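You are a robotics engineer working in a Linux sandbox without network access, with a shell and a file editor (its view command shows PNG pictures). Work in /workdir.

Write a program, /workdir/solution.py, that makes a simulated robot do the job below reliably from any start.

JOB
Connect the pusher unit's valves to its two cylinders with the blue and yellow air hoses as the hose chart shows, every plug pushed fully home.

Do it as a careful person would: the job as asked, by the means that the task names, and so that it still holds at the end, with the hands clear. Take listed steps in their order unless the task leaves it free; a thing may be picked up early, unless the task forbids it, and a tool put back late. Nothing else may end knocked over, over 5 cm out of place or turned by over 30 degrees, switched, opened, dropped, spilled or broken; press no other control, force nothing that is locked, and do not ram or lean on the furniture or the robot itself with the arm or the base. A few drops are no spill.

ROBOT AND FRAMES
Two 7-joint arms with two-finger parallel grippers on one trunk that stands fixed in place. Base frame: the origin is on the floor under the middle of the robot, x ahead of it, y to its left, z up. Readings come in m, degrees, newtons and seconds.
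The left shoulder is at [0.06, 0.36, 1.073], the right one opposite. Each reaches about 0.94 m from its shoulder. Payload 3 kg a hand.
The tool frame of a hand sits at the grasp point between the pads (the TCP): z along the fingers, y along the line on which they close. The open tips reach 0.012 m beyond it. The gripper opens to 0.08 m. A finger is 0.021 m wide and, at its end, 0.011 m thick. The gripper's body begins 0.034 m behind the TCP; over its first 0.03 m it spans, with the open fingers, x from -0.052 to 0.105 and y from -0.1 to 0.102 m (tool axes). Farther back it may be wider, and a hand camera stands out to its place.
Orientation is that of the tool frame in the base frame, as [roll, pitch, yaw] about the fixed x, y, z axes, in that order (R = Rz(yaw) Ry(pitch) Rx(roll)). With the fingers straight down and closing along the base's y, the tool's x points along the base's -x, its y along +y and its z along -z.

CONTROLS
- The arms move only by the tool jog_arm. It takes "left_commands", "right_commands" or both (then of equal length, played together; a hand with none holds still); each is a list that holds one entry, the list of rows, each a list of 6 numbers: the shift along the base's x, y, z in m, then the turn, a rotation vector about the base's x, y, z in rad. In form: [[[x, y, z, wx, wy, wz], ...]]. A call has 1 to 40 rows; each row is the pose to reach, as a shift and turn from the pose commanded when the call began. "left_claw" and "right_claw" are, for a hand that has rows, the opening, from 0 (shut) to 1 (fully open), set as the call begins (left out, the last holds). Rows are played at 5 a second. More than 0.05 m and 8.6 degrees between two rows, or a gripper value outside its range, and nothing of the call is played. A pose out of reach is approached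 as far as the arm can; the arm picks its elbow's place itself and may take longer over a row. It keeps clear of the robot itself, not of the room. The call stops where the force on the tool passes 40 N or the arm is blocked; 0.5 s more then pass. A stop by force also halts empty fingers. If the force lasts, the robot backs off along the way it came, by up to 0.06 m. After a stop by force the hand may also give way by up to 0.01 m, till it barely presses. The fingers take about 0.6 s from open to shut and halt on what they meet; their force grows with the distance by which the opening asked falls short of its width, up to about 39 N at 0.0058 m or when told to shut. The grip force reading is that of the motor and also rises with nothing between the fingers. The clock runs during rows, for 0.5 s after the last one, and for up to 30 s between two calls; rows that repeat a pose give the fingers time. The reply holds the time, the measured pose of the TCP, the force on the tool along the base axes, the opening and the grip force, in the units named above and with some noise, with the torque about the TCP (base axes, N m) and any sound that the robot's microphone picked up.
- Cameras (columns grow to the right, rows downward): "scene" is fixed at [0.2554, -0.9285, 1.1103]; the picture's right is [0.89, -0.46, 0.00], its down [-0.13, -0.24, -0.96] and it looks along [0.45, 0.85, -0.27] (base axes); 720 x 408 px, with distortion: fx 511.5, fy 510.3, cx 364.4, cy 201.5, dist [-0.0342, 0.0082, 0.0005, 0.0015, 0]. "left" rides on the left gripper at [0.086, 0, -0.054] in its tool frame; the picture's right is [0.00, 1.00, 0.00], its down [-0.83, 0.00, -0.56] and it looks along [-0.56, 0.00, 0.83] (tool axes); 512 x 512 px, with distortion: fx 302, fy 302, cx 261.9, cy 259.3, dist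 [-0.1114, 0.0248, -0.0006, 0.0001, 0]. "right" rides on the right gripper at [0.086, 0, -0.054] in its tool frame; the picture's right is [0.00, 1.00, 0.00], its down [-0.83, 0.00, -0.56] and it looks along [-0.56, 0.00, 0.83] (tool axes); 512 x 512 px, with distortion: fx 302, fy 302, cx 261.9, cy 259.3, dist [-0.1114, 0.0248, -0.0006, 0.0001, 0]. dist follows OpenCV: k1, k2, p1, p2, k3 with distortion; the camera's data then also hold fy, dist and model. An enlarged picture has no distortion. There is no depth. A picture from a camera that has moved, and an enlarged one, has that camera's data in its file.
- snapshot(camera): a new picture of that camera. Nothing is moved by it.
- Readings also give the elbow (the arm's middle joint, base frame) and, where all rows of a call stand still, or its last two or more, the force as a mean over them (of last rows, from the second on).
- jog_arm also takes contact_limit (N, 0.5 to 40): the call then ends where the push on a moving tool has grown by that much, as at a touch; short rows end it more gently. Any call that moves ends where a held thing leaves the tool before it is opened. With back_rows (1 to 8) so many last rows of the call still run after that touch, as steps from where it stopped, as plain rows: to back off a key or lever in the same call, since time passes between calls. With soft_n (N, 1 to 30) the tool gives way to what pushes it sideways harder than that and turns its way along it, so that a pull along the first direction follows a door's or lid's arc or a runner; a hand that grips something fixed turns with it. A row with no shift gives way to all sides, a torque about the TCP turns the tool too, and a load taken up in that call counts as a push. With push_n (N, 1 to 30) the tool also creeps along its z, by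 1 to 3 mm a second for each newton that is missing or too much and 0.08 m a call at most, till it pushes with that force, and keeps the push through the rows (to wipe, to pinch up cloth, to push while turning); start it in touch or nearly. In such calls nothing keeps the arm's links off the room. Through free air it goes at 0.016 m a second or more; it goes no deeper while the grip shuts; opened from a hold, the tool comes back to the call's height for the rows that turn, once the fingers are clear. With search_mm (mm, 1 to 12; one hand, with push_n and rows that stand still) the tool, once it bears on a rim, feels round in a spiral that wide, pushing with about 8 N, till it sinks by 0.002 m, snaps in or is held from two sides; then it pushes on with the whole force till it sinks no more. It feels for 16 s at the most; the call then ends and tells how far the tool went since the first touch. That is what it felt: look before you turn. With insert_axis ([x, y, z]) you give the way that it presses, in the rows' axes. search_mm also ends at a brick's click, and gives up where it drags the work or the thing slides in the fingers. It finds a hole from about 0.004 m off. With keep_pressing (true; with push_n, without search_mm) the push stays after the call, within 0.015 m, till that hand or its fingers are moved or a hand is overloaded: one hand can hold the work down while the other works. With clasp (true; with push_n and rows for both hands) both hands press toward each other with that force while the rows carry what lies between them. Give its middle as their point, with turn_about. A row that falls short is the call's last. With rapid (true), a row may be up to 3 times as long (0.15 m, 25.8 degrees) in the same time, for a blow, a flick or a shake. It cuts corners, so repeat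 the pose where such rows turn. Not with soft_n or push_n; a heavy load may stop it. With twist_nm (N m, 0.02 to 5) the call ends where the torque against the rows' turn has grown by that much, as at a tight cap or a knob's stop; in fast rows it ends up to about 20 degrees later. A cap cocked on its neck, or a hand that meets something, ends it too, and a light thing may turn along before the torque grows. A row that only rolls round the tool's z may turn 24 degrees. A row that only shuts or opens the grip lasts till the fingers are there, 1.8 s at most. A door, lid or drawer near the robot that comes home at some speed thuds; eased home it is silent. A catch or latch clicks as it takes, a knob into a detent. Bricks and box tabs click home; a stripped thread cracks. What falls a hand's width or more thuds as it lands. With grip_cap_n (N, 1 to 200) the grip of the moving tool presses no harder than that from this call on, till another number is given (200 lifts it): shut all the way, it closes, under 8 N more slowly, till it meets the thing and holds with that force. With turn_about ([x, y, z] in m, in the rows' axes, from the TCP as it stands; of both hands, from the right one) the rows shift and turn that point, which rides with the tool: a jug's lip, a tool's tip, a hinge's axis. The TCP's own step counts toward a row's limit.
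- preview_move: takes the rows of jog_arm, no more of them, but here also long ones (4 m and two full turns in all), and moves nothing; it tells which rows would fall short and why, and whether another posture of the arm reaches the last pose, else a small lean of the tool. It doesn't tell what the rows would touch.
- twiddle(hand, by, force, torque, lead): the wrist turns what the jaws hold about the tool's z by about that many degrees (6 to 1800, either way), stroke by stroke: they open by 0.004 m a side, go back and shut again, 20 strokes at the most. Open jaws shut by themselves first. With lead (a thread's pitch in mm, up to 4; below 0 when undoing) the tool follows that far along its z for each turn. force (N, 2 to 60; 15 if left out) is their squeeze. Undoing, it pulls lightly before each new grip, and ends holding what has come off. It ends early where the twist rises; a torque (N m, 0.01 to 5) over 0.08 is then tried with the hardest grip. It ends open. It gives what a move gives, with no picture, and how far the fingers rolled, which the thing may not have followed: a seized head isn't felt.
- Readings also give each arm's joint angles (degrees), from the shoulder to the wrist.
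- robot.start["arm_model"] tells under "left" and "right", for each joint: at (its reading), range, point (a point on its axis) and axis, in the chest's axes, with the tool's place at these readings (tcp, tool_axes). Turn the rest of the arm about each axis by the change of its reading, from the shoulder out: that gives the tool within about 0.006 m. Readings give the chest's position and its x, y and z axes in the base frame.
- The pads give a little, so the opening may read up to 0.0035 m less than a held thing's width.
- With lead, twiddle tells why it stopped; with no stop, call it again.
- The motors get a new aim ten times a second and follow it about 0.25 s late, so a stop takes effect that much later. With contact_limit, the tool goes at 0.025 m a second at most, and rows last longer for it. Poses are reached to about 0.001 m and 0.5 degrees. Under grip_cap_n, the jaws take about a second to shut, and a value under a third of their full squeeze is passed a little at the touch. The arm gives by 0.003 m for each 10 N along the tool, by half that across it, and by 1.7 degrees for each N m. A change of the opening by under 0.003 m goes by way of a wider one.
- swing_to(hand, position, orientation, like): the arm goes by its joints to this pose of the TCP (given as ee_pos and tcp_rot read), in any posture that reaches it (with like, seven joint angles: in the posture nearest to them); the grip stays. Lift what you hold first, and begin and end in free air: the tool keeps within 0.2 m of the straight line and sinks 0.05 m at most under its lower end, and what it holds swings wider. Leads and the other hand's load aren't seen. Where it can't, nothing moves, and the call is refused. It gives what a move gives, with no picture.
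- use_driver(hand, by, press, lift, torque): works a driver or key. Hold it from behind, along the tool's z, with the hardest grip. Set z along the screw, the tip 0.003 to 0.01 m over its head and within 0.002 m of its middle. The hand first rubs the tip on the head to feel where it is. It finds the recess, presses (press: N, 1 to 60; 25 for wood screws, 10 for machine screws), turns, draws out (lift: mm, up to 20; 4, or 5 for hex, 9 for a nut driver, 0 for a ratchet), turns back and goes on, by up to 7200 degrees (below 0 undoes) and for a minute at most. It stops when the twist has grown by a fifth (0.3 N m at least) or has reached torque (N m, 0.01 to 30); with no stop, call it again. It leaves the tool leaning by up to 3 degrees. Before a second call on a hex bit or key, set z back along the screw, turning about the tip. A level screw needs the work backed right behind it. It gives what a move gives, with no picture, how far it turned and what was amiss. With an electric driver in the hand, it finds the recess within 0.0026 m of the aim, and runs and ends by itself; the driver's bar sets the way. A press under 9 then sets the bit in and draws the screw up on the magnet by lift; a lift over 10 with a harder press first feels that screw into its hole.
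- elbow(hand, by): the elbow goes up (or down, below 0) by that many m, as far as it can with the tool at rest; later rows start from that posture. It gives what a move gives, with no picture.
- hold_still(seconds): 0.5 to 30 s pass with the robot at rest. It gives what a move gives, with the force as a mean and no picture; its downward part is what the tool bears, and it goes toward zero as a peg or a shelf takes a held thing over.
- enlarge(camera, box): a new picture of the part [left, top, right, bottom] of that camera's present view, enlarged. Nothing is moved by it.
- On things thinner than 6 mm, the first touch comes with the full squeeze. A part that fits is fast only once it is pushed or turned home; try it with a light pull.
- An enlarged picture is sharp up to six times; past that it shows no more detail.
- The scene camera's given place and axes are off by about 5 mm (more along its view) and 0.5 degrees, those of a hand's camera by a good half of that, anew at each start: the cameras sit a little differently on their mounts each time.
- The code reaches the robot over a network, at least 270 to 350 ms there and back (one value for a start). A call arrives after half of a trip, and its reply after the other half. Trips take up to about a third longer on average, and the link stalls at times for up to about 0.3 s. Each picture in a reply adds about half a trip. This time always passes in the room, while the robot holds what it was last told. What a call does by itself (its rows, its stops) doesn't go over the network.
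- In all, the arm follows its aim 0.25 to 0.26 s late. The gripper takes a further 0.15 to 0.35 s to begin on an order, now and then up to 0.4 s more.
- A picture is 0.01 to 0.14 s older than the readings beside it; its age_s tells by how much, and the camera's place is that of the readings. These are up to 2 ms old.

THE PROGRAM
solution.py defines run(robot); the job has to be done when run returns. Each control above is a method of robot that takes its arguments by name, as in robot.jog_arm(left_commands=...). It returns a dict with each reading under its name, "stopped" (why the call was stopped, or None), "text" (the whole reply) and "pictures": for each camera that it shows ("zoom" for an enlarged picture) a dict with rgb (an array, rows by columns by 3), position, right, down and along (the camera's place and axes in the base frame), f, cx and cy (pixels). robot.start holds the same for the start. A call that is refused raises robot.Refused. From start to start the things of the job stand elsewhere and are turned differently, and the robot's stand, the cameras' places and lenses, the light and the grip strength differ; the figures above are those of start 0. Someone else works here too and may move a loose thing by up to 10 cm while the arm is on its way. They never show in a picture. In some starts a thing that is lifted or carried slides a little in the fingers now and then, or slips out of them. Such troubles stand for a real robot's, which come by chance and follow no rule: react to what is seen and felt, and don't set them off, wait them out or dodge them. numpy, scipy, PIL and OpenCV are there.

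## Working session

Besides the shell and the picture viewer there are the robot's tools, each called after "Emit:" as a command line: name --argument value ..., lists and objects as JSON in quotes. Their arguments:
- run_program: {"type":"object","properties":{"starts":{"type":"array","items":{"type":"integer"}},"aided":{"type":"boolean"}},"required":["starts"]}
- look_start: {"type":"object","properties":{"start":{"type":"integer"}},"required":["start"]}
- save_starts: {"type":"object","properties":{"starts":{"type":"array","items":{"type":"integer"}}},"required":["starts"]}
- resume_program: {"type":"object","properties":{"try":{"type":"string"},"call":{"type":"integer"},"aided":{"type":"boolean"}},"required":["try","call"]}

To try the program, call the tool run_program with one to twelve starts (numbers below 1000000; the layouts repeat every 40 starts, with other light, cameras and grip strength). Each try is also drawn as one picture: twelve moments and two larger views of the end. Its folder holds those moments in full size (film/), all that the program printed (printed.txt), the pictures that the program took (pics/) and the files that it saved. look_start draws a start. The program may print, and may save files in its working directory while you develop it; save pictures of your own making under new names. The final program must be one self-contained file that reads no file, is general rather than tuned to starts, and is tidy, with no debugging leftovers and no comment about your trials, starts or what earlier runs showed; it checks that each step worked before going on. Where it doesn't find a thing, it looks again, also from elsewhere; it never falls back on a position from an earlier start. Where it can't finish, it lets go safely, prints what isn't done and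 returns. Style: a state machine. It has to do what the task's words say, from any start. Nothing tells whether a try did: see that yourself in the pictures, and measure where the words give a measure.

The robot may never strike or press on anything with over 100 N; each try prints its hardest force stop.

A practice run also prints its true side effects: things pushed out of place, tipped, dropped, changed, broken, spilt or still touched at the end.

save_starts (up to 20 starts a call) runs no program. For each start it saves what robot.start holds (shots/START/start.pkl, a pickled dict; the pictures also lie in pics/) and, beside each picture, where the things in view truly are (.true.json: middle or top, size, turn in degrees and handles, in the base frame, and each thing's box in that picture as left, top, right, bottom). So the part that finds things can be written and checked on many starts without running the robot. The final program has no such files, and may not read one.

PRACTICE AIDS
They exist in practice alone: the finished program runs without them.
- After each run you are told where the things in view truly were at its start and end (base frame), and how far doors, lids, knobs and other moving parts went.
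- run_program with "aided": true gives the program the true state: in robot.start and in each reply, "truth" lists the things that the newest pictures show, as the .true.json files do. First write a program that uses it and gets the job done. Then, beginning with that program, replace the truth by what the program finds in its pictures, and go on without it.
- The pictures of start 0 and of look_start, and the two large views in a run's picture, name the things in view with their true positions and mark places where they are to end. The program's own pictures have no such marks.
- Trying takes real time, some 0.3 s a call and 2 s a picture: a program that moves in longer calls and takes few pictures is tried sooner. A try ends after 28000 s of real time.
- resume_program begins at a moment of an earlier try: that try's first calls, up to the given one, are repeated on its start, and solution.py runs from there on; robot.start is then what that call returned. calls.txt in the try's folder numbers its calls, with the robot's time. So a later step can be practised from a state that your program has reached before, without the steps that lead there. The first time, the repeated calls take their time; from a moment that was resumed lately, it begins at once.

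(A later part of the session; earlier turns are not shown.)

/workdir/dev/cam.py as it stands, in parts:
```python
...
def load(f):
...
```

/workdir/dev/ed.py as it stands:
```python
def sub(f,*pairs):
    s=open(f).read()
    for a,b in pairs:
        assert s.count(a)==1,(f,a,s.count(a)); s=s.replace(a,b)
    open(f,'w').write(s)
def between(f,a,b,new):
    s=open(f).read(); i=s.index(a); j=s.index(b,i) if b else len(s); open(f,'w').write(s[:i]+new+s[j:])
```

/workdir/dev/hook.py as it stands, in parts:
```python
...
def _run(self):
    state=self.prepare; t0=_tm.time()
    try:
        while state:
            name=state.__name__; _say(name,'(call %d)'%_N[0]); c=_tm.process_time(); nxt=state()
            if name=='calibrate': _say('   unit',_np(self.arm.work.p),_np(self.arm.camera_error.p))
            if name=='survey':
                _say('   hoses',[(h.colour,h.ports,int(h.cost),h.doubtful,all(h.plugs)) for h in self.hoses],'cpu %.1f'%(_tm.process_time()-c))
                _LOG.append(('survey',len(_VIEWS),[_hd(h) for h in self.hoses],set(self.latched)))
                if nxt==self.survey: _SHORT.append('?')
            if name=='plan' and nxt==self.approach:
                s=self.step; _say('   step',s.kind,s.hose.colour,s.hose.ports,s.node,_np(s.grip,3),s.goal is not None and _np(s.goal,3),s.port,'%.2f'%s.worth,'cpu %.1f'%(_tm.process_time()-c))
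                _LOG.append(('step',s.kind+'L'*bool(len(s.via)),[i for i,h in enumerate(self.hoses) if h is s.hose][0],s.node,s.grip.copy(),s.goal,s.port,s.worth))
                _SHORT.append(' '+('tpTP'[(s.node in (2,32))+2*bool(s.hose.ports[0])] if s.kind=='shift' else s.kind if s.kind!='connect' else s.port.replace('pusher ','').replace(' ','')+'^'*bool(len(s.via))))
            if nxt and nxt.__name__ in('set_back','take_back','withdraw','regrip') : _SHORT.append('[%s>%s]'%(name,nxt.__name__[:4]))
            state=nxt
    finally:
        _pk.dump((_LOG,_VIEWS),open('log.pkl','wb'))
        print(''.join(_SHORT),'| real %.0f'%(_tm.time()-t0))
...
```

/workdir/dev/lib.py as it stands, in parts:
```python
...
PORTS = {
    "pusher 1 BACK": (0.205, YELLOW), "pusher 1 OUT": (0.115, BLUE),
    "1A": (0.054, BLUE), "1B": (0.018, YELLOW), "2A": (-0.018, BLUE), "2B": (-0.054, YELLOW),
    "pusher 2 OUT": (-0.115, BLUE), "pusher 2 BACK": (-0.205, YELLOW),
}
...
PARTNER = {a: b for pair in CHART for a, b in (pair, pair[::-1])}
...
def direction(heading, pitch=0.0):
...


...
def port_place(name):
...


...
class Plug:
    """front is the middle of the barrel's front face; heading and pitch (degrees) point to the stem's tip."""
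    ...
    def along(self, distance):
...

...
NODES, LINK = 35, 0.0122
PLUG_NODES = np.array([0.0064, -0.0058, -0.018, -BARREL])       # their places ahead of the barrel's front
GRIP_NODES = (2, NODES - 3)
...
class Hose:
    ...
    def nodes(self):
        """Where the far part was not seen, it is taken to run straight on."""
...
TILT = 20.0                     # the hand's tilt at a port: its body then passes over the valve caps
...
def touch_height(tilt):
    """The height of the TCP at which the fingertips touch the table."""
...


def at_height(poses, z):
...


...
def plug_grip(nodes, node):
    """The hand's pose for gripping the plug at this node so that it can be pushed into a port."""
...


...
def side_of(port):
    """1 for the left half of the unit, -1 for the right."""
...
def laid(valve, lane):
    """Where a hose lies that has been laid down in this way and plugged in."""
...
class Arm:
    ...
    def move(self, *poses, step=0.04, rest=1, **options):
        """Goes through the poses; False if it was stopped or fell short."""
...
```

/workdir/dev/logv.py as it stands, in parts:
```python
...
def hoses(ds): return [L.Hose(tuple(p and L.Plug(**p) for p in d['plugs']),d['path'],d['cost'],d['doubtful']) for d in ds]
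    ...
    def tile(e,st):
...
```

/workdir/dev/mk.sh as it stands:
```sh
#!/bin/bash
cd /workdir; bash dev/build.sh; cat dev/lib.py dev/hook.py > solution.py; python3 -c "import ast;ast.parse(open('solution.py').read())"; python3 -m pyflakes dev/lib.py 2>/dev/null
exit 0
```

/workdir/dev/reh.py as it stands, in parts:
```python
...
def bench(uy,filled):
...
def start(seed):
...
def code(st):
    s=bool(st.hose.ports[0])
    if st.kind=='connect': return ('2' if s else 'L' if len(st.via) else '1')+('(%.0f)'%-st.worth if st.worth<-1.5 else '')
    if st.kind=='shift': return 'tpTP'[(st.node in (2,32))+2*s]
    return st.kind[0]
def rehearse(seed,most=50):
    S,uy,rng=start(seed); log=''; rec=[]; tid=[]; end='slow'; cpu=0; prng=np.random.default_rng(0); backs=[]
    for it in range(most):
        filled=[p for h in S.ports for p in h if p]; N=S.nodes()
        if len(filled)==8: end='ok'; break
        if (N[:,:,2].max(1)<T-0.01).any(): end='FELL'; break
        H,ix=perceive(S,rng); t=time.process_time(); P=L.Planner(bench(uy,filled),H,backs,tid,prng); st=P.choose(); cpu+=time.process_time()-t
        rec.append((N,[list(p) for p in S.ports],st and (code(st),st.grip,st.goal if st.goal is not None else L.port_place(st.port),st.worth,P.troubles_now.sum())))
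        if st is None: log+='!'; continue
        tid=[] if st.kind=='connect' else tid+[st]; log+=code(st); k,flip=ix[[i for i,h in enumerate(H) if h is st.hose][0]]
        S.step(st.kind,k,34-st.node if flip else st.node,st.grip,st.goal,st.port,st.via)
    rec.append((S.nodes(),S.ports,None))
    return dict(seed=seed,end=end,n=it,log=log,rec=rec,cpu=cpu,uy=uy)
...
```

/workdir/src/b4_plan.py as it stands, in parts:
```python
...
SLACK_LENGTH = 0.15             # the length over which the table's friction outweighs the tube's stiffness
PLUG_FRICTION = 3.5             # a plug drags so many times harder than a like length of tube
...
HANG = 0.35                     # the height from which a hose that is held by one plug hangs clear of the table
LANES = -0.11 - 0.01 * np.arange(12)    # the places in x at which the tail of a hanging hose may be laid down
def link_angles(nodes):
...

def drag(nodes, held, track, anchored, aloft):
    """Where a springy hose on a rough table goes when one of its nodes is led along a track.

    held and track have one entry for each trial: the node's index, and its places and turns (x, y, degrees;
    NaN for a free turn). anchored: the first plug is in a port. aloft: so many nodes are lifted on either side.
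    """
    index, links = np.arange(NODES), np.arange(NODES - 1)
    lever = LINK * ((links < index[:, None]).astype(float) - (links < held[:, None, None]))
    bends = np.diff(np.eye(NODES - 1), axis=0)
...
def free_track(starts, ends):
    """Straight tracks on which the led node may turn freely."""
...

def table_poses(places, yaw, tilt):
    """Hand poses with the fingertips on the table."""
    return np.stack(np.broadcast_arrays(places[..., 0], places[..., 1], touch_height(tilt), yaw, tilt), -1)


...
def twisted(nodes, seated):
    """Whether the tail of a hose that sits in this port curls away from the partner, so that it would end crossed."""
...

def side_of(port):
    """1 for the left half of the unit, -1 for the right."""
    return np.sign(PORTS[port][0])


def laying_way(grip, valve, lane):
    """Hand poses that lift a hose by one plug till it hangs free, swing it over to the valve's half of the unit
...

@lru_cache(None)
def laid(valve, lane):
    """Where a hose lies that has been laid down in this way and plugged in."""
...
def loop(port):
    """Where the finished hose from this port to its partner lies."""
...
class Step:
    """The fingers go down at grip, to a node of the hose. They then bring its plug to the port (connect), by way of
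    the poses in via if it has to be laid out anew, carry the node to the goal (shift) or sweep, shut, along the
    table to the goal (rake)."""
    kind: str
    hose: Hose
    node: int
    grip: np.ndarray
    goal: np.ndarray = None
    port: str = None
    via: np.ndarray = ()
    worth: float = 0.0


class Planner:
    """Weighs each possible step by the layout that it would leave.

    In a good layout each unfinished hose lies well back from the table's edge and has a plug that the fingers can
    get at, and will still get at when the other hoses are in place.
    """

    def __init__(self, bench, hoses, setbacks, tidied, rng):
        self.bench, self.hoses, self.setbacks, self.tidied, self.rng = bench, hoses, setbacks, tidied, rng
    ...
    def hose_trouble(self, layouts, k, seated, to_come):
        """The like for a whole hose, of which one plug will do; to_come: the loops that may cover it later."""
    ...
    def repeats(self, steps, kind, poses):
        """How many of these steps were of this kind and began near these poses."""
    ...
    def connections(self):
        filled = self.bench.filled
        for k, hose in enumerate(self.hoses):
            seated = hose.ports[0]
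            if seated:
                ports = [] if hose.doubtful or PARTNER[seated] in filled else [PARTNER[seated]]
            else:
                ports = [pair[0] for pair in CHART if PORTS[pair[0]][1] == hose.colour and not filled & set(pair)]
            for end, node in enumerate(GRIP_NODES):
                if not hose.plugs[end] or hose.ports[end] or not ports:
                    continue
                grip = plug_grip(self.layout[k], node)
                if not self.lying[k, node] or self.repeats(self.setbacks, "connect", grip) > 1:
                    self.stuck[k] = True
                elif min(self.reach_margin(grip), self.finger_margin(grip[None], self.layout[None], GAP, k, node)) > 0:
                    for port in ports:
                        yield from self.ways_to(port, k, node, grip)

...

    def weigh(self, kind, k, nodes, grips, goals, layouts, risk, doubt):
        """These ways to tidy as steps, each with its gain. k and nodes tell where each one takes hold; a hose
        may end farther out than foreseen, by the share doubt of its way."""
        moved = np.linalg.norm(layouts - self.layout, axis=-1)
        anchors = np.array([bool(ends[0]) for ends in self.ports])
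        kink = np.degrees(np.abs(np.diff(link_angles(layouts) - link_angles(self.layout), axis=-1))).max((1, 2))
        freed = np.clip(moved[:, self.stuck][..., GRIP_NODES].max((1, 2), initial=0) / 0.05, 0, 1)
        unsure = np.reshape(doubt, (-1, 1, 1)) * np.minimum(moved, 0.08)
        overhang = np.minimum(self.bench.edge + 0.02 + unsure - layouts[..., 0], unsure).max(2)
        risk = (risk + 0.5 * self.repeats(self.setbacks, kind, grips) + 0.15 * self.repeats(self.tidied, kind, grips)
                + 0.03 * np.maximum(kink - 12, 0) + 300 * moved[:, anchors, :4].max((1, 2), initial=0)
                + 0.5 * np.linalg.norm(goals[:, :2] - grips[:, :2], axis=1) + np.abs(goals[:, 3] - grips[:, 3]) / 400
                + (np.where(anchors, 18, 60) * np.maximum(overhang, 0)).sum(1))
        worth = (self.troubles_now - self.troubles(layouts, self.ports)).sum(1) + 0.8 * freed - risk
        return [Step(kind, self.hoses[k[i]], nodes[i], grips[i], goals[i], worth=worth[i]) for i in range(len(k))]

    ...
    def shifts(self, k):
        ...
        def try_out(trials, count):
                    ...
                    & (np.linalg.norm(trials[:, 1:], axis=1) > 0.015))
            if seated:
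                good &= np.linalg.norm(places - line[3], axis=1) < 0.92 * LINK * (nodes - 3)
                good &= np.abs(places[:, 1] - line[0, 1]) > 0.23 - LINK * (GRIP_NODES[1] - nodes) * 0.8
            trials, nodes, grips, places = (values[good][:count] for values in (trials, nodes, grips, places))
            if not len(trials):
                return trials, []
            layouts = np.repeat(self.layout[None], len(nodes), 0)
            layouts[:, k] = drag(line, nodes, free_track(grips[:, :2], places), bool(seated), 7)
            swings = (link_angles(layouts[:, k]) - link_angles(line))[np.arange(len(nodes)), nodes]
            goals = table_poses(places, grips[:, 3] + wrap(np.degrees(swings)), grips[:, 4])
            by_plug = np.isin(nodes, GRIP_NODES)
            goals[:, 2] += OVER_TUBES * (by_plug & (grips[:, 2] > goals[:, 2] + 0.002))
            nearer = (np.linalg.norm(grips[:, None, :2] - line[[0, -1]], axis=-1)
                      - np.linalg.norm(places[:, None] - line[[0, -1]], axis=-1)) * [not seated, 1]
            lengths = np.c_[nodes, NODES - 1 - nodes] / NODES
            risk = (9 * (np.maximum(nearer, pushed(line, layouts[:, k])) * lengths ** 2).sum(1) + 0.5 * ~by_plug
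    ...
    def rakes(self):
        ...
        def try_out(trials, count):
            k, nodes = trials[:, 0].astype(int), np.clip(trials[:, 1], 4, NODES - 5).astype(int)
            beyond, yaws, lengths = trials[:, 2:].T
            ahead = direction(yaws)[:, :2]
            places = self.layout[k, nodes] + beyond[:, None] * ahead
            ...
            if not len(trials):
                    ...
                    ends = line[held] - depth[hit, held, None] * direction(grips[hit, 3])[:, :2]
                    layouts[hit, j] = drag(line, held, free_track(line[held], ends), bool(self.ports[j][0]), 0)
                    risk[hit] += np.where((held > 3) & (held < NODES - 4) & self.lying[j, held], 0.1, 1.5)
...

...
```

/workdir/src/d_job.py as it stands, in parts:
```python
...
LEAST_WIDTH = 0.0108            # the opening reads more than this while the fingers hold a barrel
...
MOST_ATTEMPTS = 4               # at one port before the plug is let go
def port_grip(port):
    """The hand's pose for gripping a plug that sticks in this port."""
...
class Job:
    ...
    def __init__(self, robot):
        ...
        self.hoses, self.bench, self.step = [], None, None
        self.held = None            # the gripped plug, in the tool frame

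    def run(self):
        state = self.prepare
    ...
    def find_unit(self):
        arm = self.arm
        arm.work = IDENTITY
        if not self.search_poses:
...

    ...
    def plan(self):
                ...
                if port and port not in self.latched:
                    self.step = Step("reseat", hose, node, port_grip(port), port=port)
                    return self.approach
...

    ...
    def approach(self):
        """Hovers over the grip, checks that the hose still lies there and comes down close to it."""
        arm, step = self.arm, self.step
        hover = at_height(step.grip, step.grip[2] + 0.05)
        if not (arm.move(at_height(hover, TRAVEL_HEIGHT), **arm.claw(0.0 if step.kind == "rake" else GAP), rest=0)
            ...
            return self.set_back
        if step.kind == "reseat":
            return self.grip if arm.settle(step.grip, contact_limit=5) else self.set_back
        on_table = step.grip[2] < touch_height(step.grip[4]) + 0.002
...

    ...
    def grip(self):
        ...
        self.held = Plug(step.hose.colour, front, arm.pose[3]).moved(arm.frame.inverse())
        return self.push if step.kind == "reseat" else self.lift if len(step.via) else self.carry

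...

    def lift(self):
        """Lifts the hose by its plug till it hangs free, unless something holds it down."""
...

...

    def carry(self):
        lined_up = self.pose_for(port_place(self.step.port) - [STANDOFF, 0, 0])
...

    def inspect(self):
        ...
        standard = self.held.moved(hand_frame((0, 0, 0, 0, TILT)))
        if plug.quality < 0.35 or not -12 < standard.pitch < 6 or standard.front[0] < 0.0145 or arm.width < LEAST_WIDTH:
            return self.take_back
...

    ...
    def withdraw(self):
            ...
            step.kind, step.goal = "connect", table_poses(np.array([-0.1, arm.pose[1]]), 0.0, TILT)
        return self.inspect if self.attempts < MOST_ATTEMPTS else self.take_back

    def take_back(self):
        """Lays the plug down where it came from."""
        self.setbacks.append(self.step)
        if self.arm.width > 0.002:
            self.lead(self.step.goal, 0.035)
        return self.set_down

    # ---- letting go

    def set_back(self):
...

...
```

View /workdir/dev/m.png

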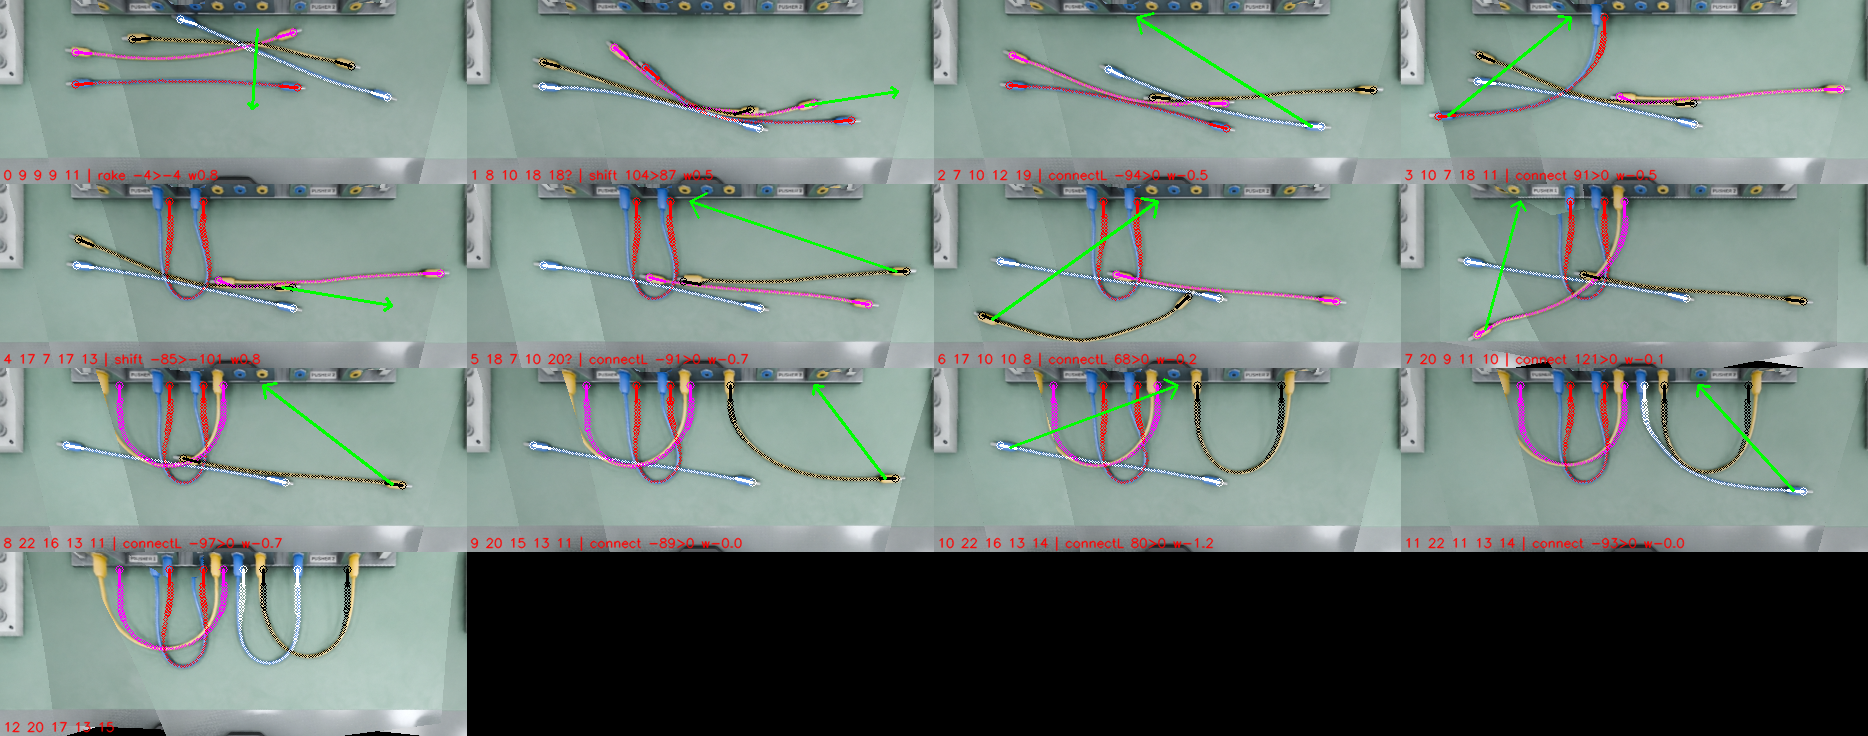

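```bash
cd /workdir; cat > dev/tails.py <<'EOF'
# usage: tails.py RUNS : where the tails ended after laying
import sys,re,glob,numpy as np; sys.path.insert(0,'/workdir/dev')
import lib as L, pickle
D=[]
for run in sys.argv[1:]:
    LOG,VS=pickle.load(open(run+'/log.pkl','rb')); txt=open(run+'/log.txt').read()
    blocks=txt.split('\nplan (')[1:]; blocks=[b for b in blocks if '   step ' in b]; k=-1; pend=None
    for e in LOG:
        if e[0]=='step':
            k+=1; pend=None
            if e[1].endswith('L') and 'lay_out' in blocks[k] and 'take_back' not in blocks[k]:
                m=re.findall(r'-> \[(-?[\d.]+), (-?[\d.]+), 0.04\]',blocks[k]); 
                if m: pend=(e[6],float(m[0][0])-0.015,re.findall(r'held:.*dp (\S+)',blocks[k]))
        if e[0]=='survey' and pend:
            for h in e[2]:
                P=h['plugs']
                if P[0]['port']==pend[0] and P[1] and not P[1]['port']:
                    p=L.Plug(**P[1]); g=p.along(-0.018); s=L.side_of(pend[0]); m=L.laid(pend[0],pend[1])
                    D.append((pend[1],g[0]-pend[1],s*(g[1]-L.PORTS[pend[0]][0]),s*p.heading))
                    print(run[-11:],pend[0],'lane %.2f x %.3f dx %.3f dy %.3f z %.3f head %.0f (model %.0f)'%(pend[1],g[0],g[0]-pend[1],s*(g[1]-L.PORTS[pend[0]][0]),g[2]-L.TABLE,s*p.heading,s*L.plug_grip(m,32)[3]),'pitch',pend[2]) if '-q' not in sys.argv else 0
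            pend=None
D=np.array(D); print(len(D),'mean',D.mean(0).round(3),'std',D.std(0).round(3))
EOF
python3 dev/tails.py runs/020_*; python3 - <<'EOF'
import pickle,glob
for f in sorted(glob.glob('/tmp/reh/*.pkl'))[:3]: print(f)
EOF
```

```text
020_start30 1A lane -0.17 x -0.178 dx -0.008 dy 0.281 z 0.006 head 91 (model 82) pitch ['4.3']
020_start30 1B lane -0.19 x -0.232 dx -0.042 dy 0.251 z 0.007 head 121 (model 91) pitch ['0.8']
020_start30 2B lane -0.15 x -0.169 dx -0.019 dy 0.279 z 0.004 head 89 (model 75) pitch ['-0.2']
020_start30 2A lane -0.18 x -0.190 dx -0.010 dy 0.268 z 0.003 head 93 (model 86) pitch ['1.5']
020_start31 2A lane -0.19 x -0.203 dx -0.013 dy 0.271 z 0.006 head 98 (model 91) pitch ['2.4']
020_start31 2B lane -0.17 x -0.180 dx -0.010 dy 0.275 z 0.005 head 91 (model 82) pitch ['-2.5']
020_start31 1A lane -0.16 x -0.186 dx -0.026 dy 0.275 z 0.006 head 95 (model 78) pitch ['1.9']
020_start32 2B lane -0.13 x -0.122 dx 0.008 dy 0.295 z 0.004 head 78 (model 68) pitch ['4.0']
020_start32 1B lane -0.14 x -0.147 dx -0.007 dy 0.279 z 0.005 head 82 (model 72) pitch ['-0.4']
020_start32 1A lane -0.16 x -0.160 dx 0.000 dy 0.276 z 0.005 head 86 (model 78) pitch ['0.6']
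020_start32 2A lane -0.18 x -0.194 dx -0.014 dy 0.268 z 0.004 head 95 (model 86) pitch ['0.0']
020_start33 2B lane -0.16 x -0.199 dx -0.039 dy 0.274 z 0.006 head 98 (model 78) pitch ['-0.4']
020_start33 2A lane -0.19 x -0.226 dx -0.036 dy 0.259 z 0.007 head 104 (model 91) pitch ['-1.1']
020_start33 1A lane -0.16 x -0.165 dx -0.005 dy 0.283 z 0.008 head 88 (model 78) pitch ['0.9']
020_start33 1B lane -0.17 x -0.185 dx -0.015 dy 0.271 z 0.007 head 90 (model 82) pitch ['-0.4']
15 mean [-1.6700e-01 -1.6000e-02  2.7400e-01  9.3327e+01] std [0.017 0.014 0.01  9.657]
/tmp/reh/base_0.pkl
/tmp/reh/base_1.pkl
/tmp/reh/base_2.pkl
```

```bash
cd /workdir; python3 - <<'EOF'
import sys; sys.path.insert(0,'dev')
import pickle,glob
for f in sorted(glob.glob('/tmp/reh/v1_*.pkl')): r=pickle.load(open(f,'rb')); print(r['seed'],r['log'],end=' | ')
EOF
```

```text
0 rprL2pL2L2L(2)2 | 1 rL2rL2L2L(2)2 | 10 rL2L2rL2pL(2)2 | 11 rL2L2rrppL2pL2 | 2 pprL2L2L2L2 | 3 rL2L2pL2L(2)2 | 4 rpL2L2pL(2)2L(2)2 | 5 L212L2rrL2 | 6 rL2L2L2L2 | 7 prL2L2pL2L2 | 8 L2L2ppL2L(2)2 | 9 L2L2rL2L(2)2 | 
```

```bash
cd /workdir; cat > /tmp/e.py <<'EOF'
import sys; sys.path.insert(0,'dev')
from ed import *
f='src/b4_plan.py'
between(f,'def drag(','def table_poses','''def drag(nodes, held, goals, anchored, aloft):
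    """Where a springy hose on a rough table goes when one of its nodes is led straight to a goal.

    held and goals have one entry for each trial: the node's index and its new place. anchored: the first plug is
    in a port. aloft: so many nodes are lifted on either side of the held one.
    """
    index, links = np.arange(NODES), np.arange(NODES - 1)
    lever = LINK * ((links < index[:, None]).astype(float) - (links < held[:, None, None]))
    bends = np.diff(np.eye(NODES - 1), axis=0)
    springs = bends.T @ (np.where((links[:-1] < 2) | (links[:-1] > NODES - 5), 30, 1)[:, None] * bends) / LINK
    friction = np.where((index < 4) | (index > NODES - 5), PLUG_FRICTION, 1.0) * LINK / SLACK_LENGTH ** 3
    friction = friction * np.where((np.abs(index - held[:, None]) < aloft) | (anchored & (index < 11)), 0.05, 1.0)
    fixed = anchored & (index < 4)
    friction[:, fixed] = 1e5
    angles = np.tile(link_angles(nodes), (len(held), 1))
    before = nodes
    for place in np.linspace(nodes[held], goals, 6)[1:, :, None]:
        slide = 0.02
        now = place + lever @ np.stack([np.cos(angles), np.sin(angles)], -1)
        for _ in range(4):
            weighted = np.swapaxes(lever * (friction / (slide + 0.001))[..., None], 1, 2)
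            pull = weighted @ (now - before)
            slope = pull[..., 1] * np.cos(angles) - pull[..., 0] * np.sin(angles) + angles @ springs
            curve = (weighted @ lever) * np.cos(angles[:, None] - angles[..., None]) + springs + 3 * np.eye(NODES - 1)
            angles = angles - np.clip(np.linalg.solve(curve, slope[..., None])[..., 0], -0.6, 0.6)
            now = place + lever @ np.stack([np.cos(angles), np.sin(angles)], -1)
            slide = np.linalg.norm(now - before, axis=-1)
        before = np.where(fixed[:, None], nodes, now)
    return now


''')
between(f,'def side_of(','@lru_cache(None)\ndef loop','''def laying_way(start, port, lane):
    """Hand poses that lift a hose by one plug till it hangs free, swing it over to the port's half of the unit
    and lay it down, so that its tail will lie out to that side on the lane once the plug is in."""
    side, share = np.sign(PORTS[port][0]), np.linspace(0, 1, 10)
    arc = share * np.pi / 2
    across = min(abs(PORTS[port][0]), 0.054) + 0.2 - 0.235 * np.sin(arc)
    laying = np.stack([np.full_like(arc, lane + 0.028), side * across, 0.04 + 0.26 * np.cos(arc),
                       side * (36 * share ** 2 - 84), TILT * (2 * share - 1)], -1)
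    top = np.array([np.clip(start[0], -0.17, -0.12), np.clip(start[1], -0.3, 0.22 if start[3] > 0 else 0.08),
                    HANG, start[3], TILT])
    middle = (top + at_height(laying[0], HANG)) / 2
    middle[[0, 1, 4]] = middle[0] + 0.06 * direction(middle[3])[0], min(middle[1], 0.1), TILT
    return np.r_[[at_height(start, 0.035), top, middle, at_height(laying[0], HANG)], laying]


def tail_grip(port, lane):
    """The hand's pose at the free plug of a hose that has been laid down and plugged into this port."""
    side = np.sign(PORTS[PARTNER[port]][0] - PORTS[port][0])
    return table_poses(np.array([lane, PORTS[port][0] + 0.275 * side]), 90 * side, TILT)


@lru_cache(None)
def laid(port, lane):
    """Where that hose lies."""
    line = np.c_[PLUG_NODES[0] - LINK * np.arange(NODES), np.full(NODES, PORTS[port][0])]
    return drag(line, np.array(GRIP_NODES[1:]), tail_grip(port, lane)[None, :2], True, NODES)[0]


''')
between(f,'    """The fingers go down at grip','class Planner','''    """The fingers go down at grip, to a node of the hose. They then bring its plug to the port (connect), push home
    a plug that sticks in the port (reseat), carry the node to the goal (shift) or sweep, shut, along the table to
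    the goal (rake). A loose hose is laid out along the lane on its way to the port."""
    kind: str
    hose: Hose
    node: int
    grip: np.ndarray
    goal: np.ndarray
    port: str = None
    lane: float = LANES[5]
    worth: float = 0.0


''')
between(f,'                    for port in ports:\n','    def weigh','''                    yield from (self.connection(port, k, node, grip) for port in ports)

    def connection(self, port, k, node, grip):
        """The step that brings this plug to the port; its worth is less the harm that the finished hose would do."""
        hose, seated = self.hoses[k], self.ports[k][0]
        layout, ports = self.layout.copy(), list(self.ports)
        layout[k], ports[k] = loop(port), (port, PARTNER[port])
        troubles = self.troubles(layout[None], ports)[0]
        harm = np.maximum(troubles - self.troubles_now, 0).sum() + 0.5 * self.repeats(self.setbacks, "connect", grip)
        burden = sum(chance * (0.3 if all(other.ports) else 1.0) for _, other, chance in hose.burdens)
        if seated:
            harm += 0.1 * troubles.sum() + 1.5 * burden + 1.5 * twisted(self.layout[k], seated)
            return Step("connect", hose, node, grip, grip, port, worth=-harm)
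        layouts = np.repeat(self.layout[None], len(LANES), 0)
        layouts[:, k] = [laid(port, lane) for lane in LANES]
        tails = np.convolve(self.hose_trouble(layouts, k, port, ()), [0.15, 0.22, 0.26, 0.22, 0.15], "valid")
        harm += 0.1 + 0.25 * troubles.sum() + burden + 0.7 * tails.min()
        return Step("connect", hose, node, grip, grip, port, LANES[2 + tails.argmin()], -harm)

''')
sub(f,("drag(line, nodes, free_track(grips[:, :2], places), bool(seated), 7)","drag(line, nodes, places, bool(seated), 7)"),
("drag(line, held, free_track(line[held], ends), bool(self.ports[j][0]), 0)","drag(line, held, ends, bool(self.ports[j][0]), 0)"))
f='src/d_job.py'
sub(f,("""Step("reseat", hose, node, port_grip(port), port=port)""","""Step("reseat", hose, node, port_grip(port), tail_grip(PARTNER[port], LANES[5]), port)"""),
("""self.lift if len(step.via) else self.carry""","""self.lift if self.hose_is_loose() else self.carry"""),
("""not -12 < standard.pitch < 6 or""","""abs(standard.pitch) > 12 or"""))
between(f,'    def lift(self):','    def carry(self):','''    def hose_is_loose(self):
        return PARTNER[self.step.port] not in self.bench.filled

    def lift(self):
        """Lifts the hose by its plug till it hangs free, unless something holds it down."""
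        arm, step = self.arm, self.step
        self.way = laying_way(arm.pose, step.port, step.lane)
        step.goal = at_height(arm.pose, touch_height(TILT))
        arm.move(*self.way[:2], step=0.015, contact_limit=8)
        if arm.reply["stopped"]:
            self.setbacks.append(step)
            return self.shift
        return self.lay_out

    def lay_out(self):
        """Brings the hanging hose over its lane and lays it down there, the tail first."""
        arm = self.arm
        arm.move(*self.way[2:4], step=0.012, rest=6)
        if arm.width > LEAST_WIDTH:
            arm.move(*self.way[4:], step=0.02, rest=0)
        return self.carry if arm.width > LEAST_WIDTH and self.attempts < MOST_ATTEMPTS else self.set_down

''')
between(f,'        if step.kind == "reseat":\n            step.kind, step.goal','        return self.inspect if self.attempts','')
between(f,'    def take_back(self):','    # ---- letting go','''    def take_back(self):
        """Gives the port up for now. A loose hose is laid out again: pushed back, it would bow over the edge."""
        self.setbacks.append(self.step)
        self.attempts = MOST_ATTEMPTS
        if self.arm.width < 0.002:
            return self.release
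        return self.lift if self.hose_is_loose() else self.shift

''')
sub(f,("""        self.held = None            # the gripped plug, in the tool frame
""","""        self.held = None            # the gripped plug, in the tool frame
        self.way = None             # the poses by which the held hose is lifted and laid out
"""),
("""        arm, step = self.arm, self.step
        if not arm.move(np.r_[-0.028""","""        arm = self.arm
        if not arm.move(np.r_[-0.028"""))
sub('dev/hook.py',("s.kind+'L'*bool(len(s.via))","s.kind+'L'*(s.kind=='connect' and self.hose_is_loose())"),("+'^'*bool(len(s.via))",""),("s.grip.copy(),s.goal,s.port","s.grip.copy(),None if s.port else s.goal,s.port"))
sub('dev/reh.py',("'L' if len(st.via) else '1'","'L'"),("st.goal if st.goal is not None else L.port_place(st.port)","L.port_place(st.port) if st.port else st.goal"),("st.port,st.via)","st.port,L.laying_way(st.grip,st.port,st.lane) if st.port and not st.hose.ports[0] else ())"))
sub('dev/tails.py',("-0.015,re","-(0.015 if '020_' in run else 0.028),re"),("L.side_of(pend[0])","np.sign(L.PORTS[pend[0]][0])"))
EOF
python3 /tmp/e.py; bash dev/mk.sh; sed -n 168,330p src/d_job.py
```

```text
    def grip(self):
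        arm, step = self.arm, self.step
        on_plug = step.node in GRIP_NODES
        arm.set_opening(0.0 if on_plug else 0.001)
        if not (0.002 if step.kind == "shift" else LEAST_WIDTH) < arm.width < (0.0145 if on_plug else 0.0065):
            return self.set_back
        if step.kind == "shift":
            return self.shift
        height = 0.0 if step.kind == "reseat" else TABLE + BARREL_R
        front = np.r_[arm.pose[:2], height] + GRIP_BACK * direction(arm.pose[3])
        self.held = Plug(step.hose.colour, front, arm.pose[3]).moved(arm.frame.inverse())
        return self.push if step.kind == "reseat" else self.lift if self.hose_is_loose() else self.carry

    def lead(self, goal, lowest):
        """Carries what is held over to the goal, as low as the things on the way allow."""
        start = self.arm.pose
        for z in np.arange(lowest, 0.075, 0.005):
            way = np.linspace(at_height(start, z), at_height(goal, z), 30)
            if self.bench.hand_margin(way).min() > 0:
                break
        return self.arm.move(way[0], way[-1], step=0.015, rest=0, contact_limit=10)

    # ---- tidying

    def rake(self):
        goal = at_height(self.step.goal, self.step.goal[2] + self.table_error + 0.0016)
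        swept = self.arm.move(goal, step=0.01, contact_limit=8)
        return self.release if swept else self.set_back

    def shift(self):
        if not self.lead(self.step.goal, TABLE + 0.035):
            self.setbacks.append(self.step)
        return self.set_down

    def set_down(self):
        """Lowers what is held till it meets the table or whatever lies there."""
        pose = self.arm.pose
        if self.arm.width > 0.002:
            low = self.step.goal[2] + self.table_error + 0.002
            self.arm.move(at_height(pose, low + 0.003), at_height(pose, low + 0.0015), at_height(pose, low),
                          step=0.004, contact_limit=4)
        return self.release

    # ---- connecting

    def pose_for(self, front):
        """The hand pose that holds the plug level, facing the unit, with its front at this place."""
        plug = self.held.moved(hand_frame((0, 0, 0, 0, TILT)))
        tilt = np.clip(TILT - plug.pitch, TILT - 5, TILT + 9)
        plug = self.held.moved(hand_frame((0, 0, 0, 0, tilt)))
        return np.r_[front - plug.along(STEM) + [STEM, 0, 0], 0, tilt]

    def hose_is_loose(self):
        return PARTNER[self.step.port] not in self.bench.filled

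    def lift(self):
        """Lifts the hose by its plug till it hangs free, unless something holds it down."""
        arm, step = self.arm, self.step
        self.way = laying_way(arm.pose, step.port, step.lane)
        step.goal = at_height(arm.pose, touch_height(TILT))
        arm.move(*self.way[:2], step=0.015, contact_limit=8)
        if arm.reply["stopped"]:
            self.setbacks.append(step)
            return self.shift
        return self.lay_out

    def lay_out(self):
        """Brings the hanging hose over its lane and lays it down there, the tail first."""
        arm = self.arm
        arm.move(*self.way[2:4], step=0.012, rest=6)
        if arm.width > LEAST_WIDTH:
            arm.move(*self.way[4:], step=0.02, rest=0)
        return self.carry if arm.width > LEAST_WIDTH and self.attempts < MOST_ATTEMPTS else self.set_down

    def carry(self):
        lined_up = self.pose_for(port_place(self.step.port) - [STANDOFF, 0, 0])
        return self.inspect if self.lead(lined_up, 0.035) else self.take_back

    def inspect(self):
        """Looks how the plug sits between the fingers now."""
        arm = self.arm
        if not arm.move(self.pose_for(port_place(self.step.port) + [-0.028, 0, 0.012]), step=0.01, contact_limit=8):
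            return self.take_back
        expected = self.held.moved(arm.frame)
        view = arm.look_at(expected.along(-0.014), 0.02, hide_hand=False)
        plug = fit_held_plug(view, expected)
        self.held = plug.moved(arm.frame.inverse())
        standard = self.held.moved(hand_frame((0, 0, 0, 0, TILT)))
        if plug.quality < 0.35 or abs(standard.pitch) > 12 or standard.front[0] < 0.0145 or arm.width < LEAST_WIDTH:
            return self.take_back
        return self.line_up

    def line_up(self):
        self.attempts += 1
        before_port = self.pose_for(port_place(self.step.port) - [STEM + 0.009, 0, 0])
        return self.push if self.arm.settle(before_port, contact_limit=5) else self.withdraw

    def push(self):
        """Pushes the plug in till it snaps; failing that, feels for the way in and pushes harder."""
        arm = self.arm
        arm.heard = ""
        arm.move(self.pose_for(port_place(self.step.port) + [0.009, 0, 0]), step=0.0012, contact_limit=17)
        if "snap" not in arm.heard:
            arm.play([arm.pose] * 2, push_n=24, search_mm=4, insert_axis=arm.work.R[:, 0].tolist())
        return self.test_hold

    def test_hold(self):
        """A plug that is home has snapped in and withstands a light pull."""
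        arm, port = self.arm, self.step.port
        home = arm.pose
        arm.move(home - [0.014, 0, 0, 0, 0], step=0.0008, contact_limit=5)
        sounds, arm.heard = arm.heard, ""
        if arm.width < LEAST_WIDTH:
            return self.set_back
        if not arm.reply["stopped"] or home[0] - arm.pose[0] > 0.003:
            return self.withdraw
        if "snap" in sounds and "pop" not in sounds.rpartition("snap")[2]:
            self.silent.discard(port)
        elif self.attempts < MOST_ATTEMPTS:
            return self.regrip
        else:
            self.silent.add(port)
        self.latched.add(port)
        return self.release

    def regrip(self):
        """Takes a new hold of a plug that sticks short of home, so that the fingers don't cant it."""
        arm, step = self.arm, self.step
        self.attempts += 1
        step.kind, step.grip = "reseat", port_grip(step.port)
        arm.set_opening(GAP)
        return self.grip if arm.settle(step.grip, contact_limit=5) else self.set_back

    def withdraw(self):
        """Draws a plug that has not gone home back from its port."""
        arm = self.arm
        if not arm.move(np.r_[-0.028 - GRIP_BACK, arm.pose[1:]], step=0.002, contact_limit=8):
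            return self.set_back
        return self.inspect if self.attempts < MOST_ATTEMPTS else self.take_back

    def take_back(self):
        """Gives the port up for now. A loose hose is laid out again: pushed back, it would bow over the edge."""
        self.setbacks.append(self.step)
        self.attempts = MOST_ATTEMPTS
        if self.arm.width < 0.002:
            return self.release
        return self.lift if self.hose_is_loose() else self.shift

    # ---- letting go

    def set_back(self):
        self.setbacks.append(self.step)
        return self.release

    def release(self):
        arm = self.arm
        if self.step.kind != "rake" and arm.width < GAP - 0.003:
            arm.set_opening(GAP)
        pose = arm.pose
        if self.step.kind == "rake":
            pose[:2] += 0.008 * direction(pose[3])[:2]
        arm.move(pose, at_height(pose, max(pose[2], TRAVEL_HEIGHT)), step=0.015, rest=0)
        return self.survey
```

```bash
cd /workdir; (LONG=14 nohup python3 dev/reh.py v2 0 60 > /tmp/reh_v2.txt 2>&1 &) ; sleep 100; cat /tmp/reh_v2.txt; ls /tmp/reh | grep -c v2
```

```text
2
```

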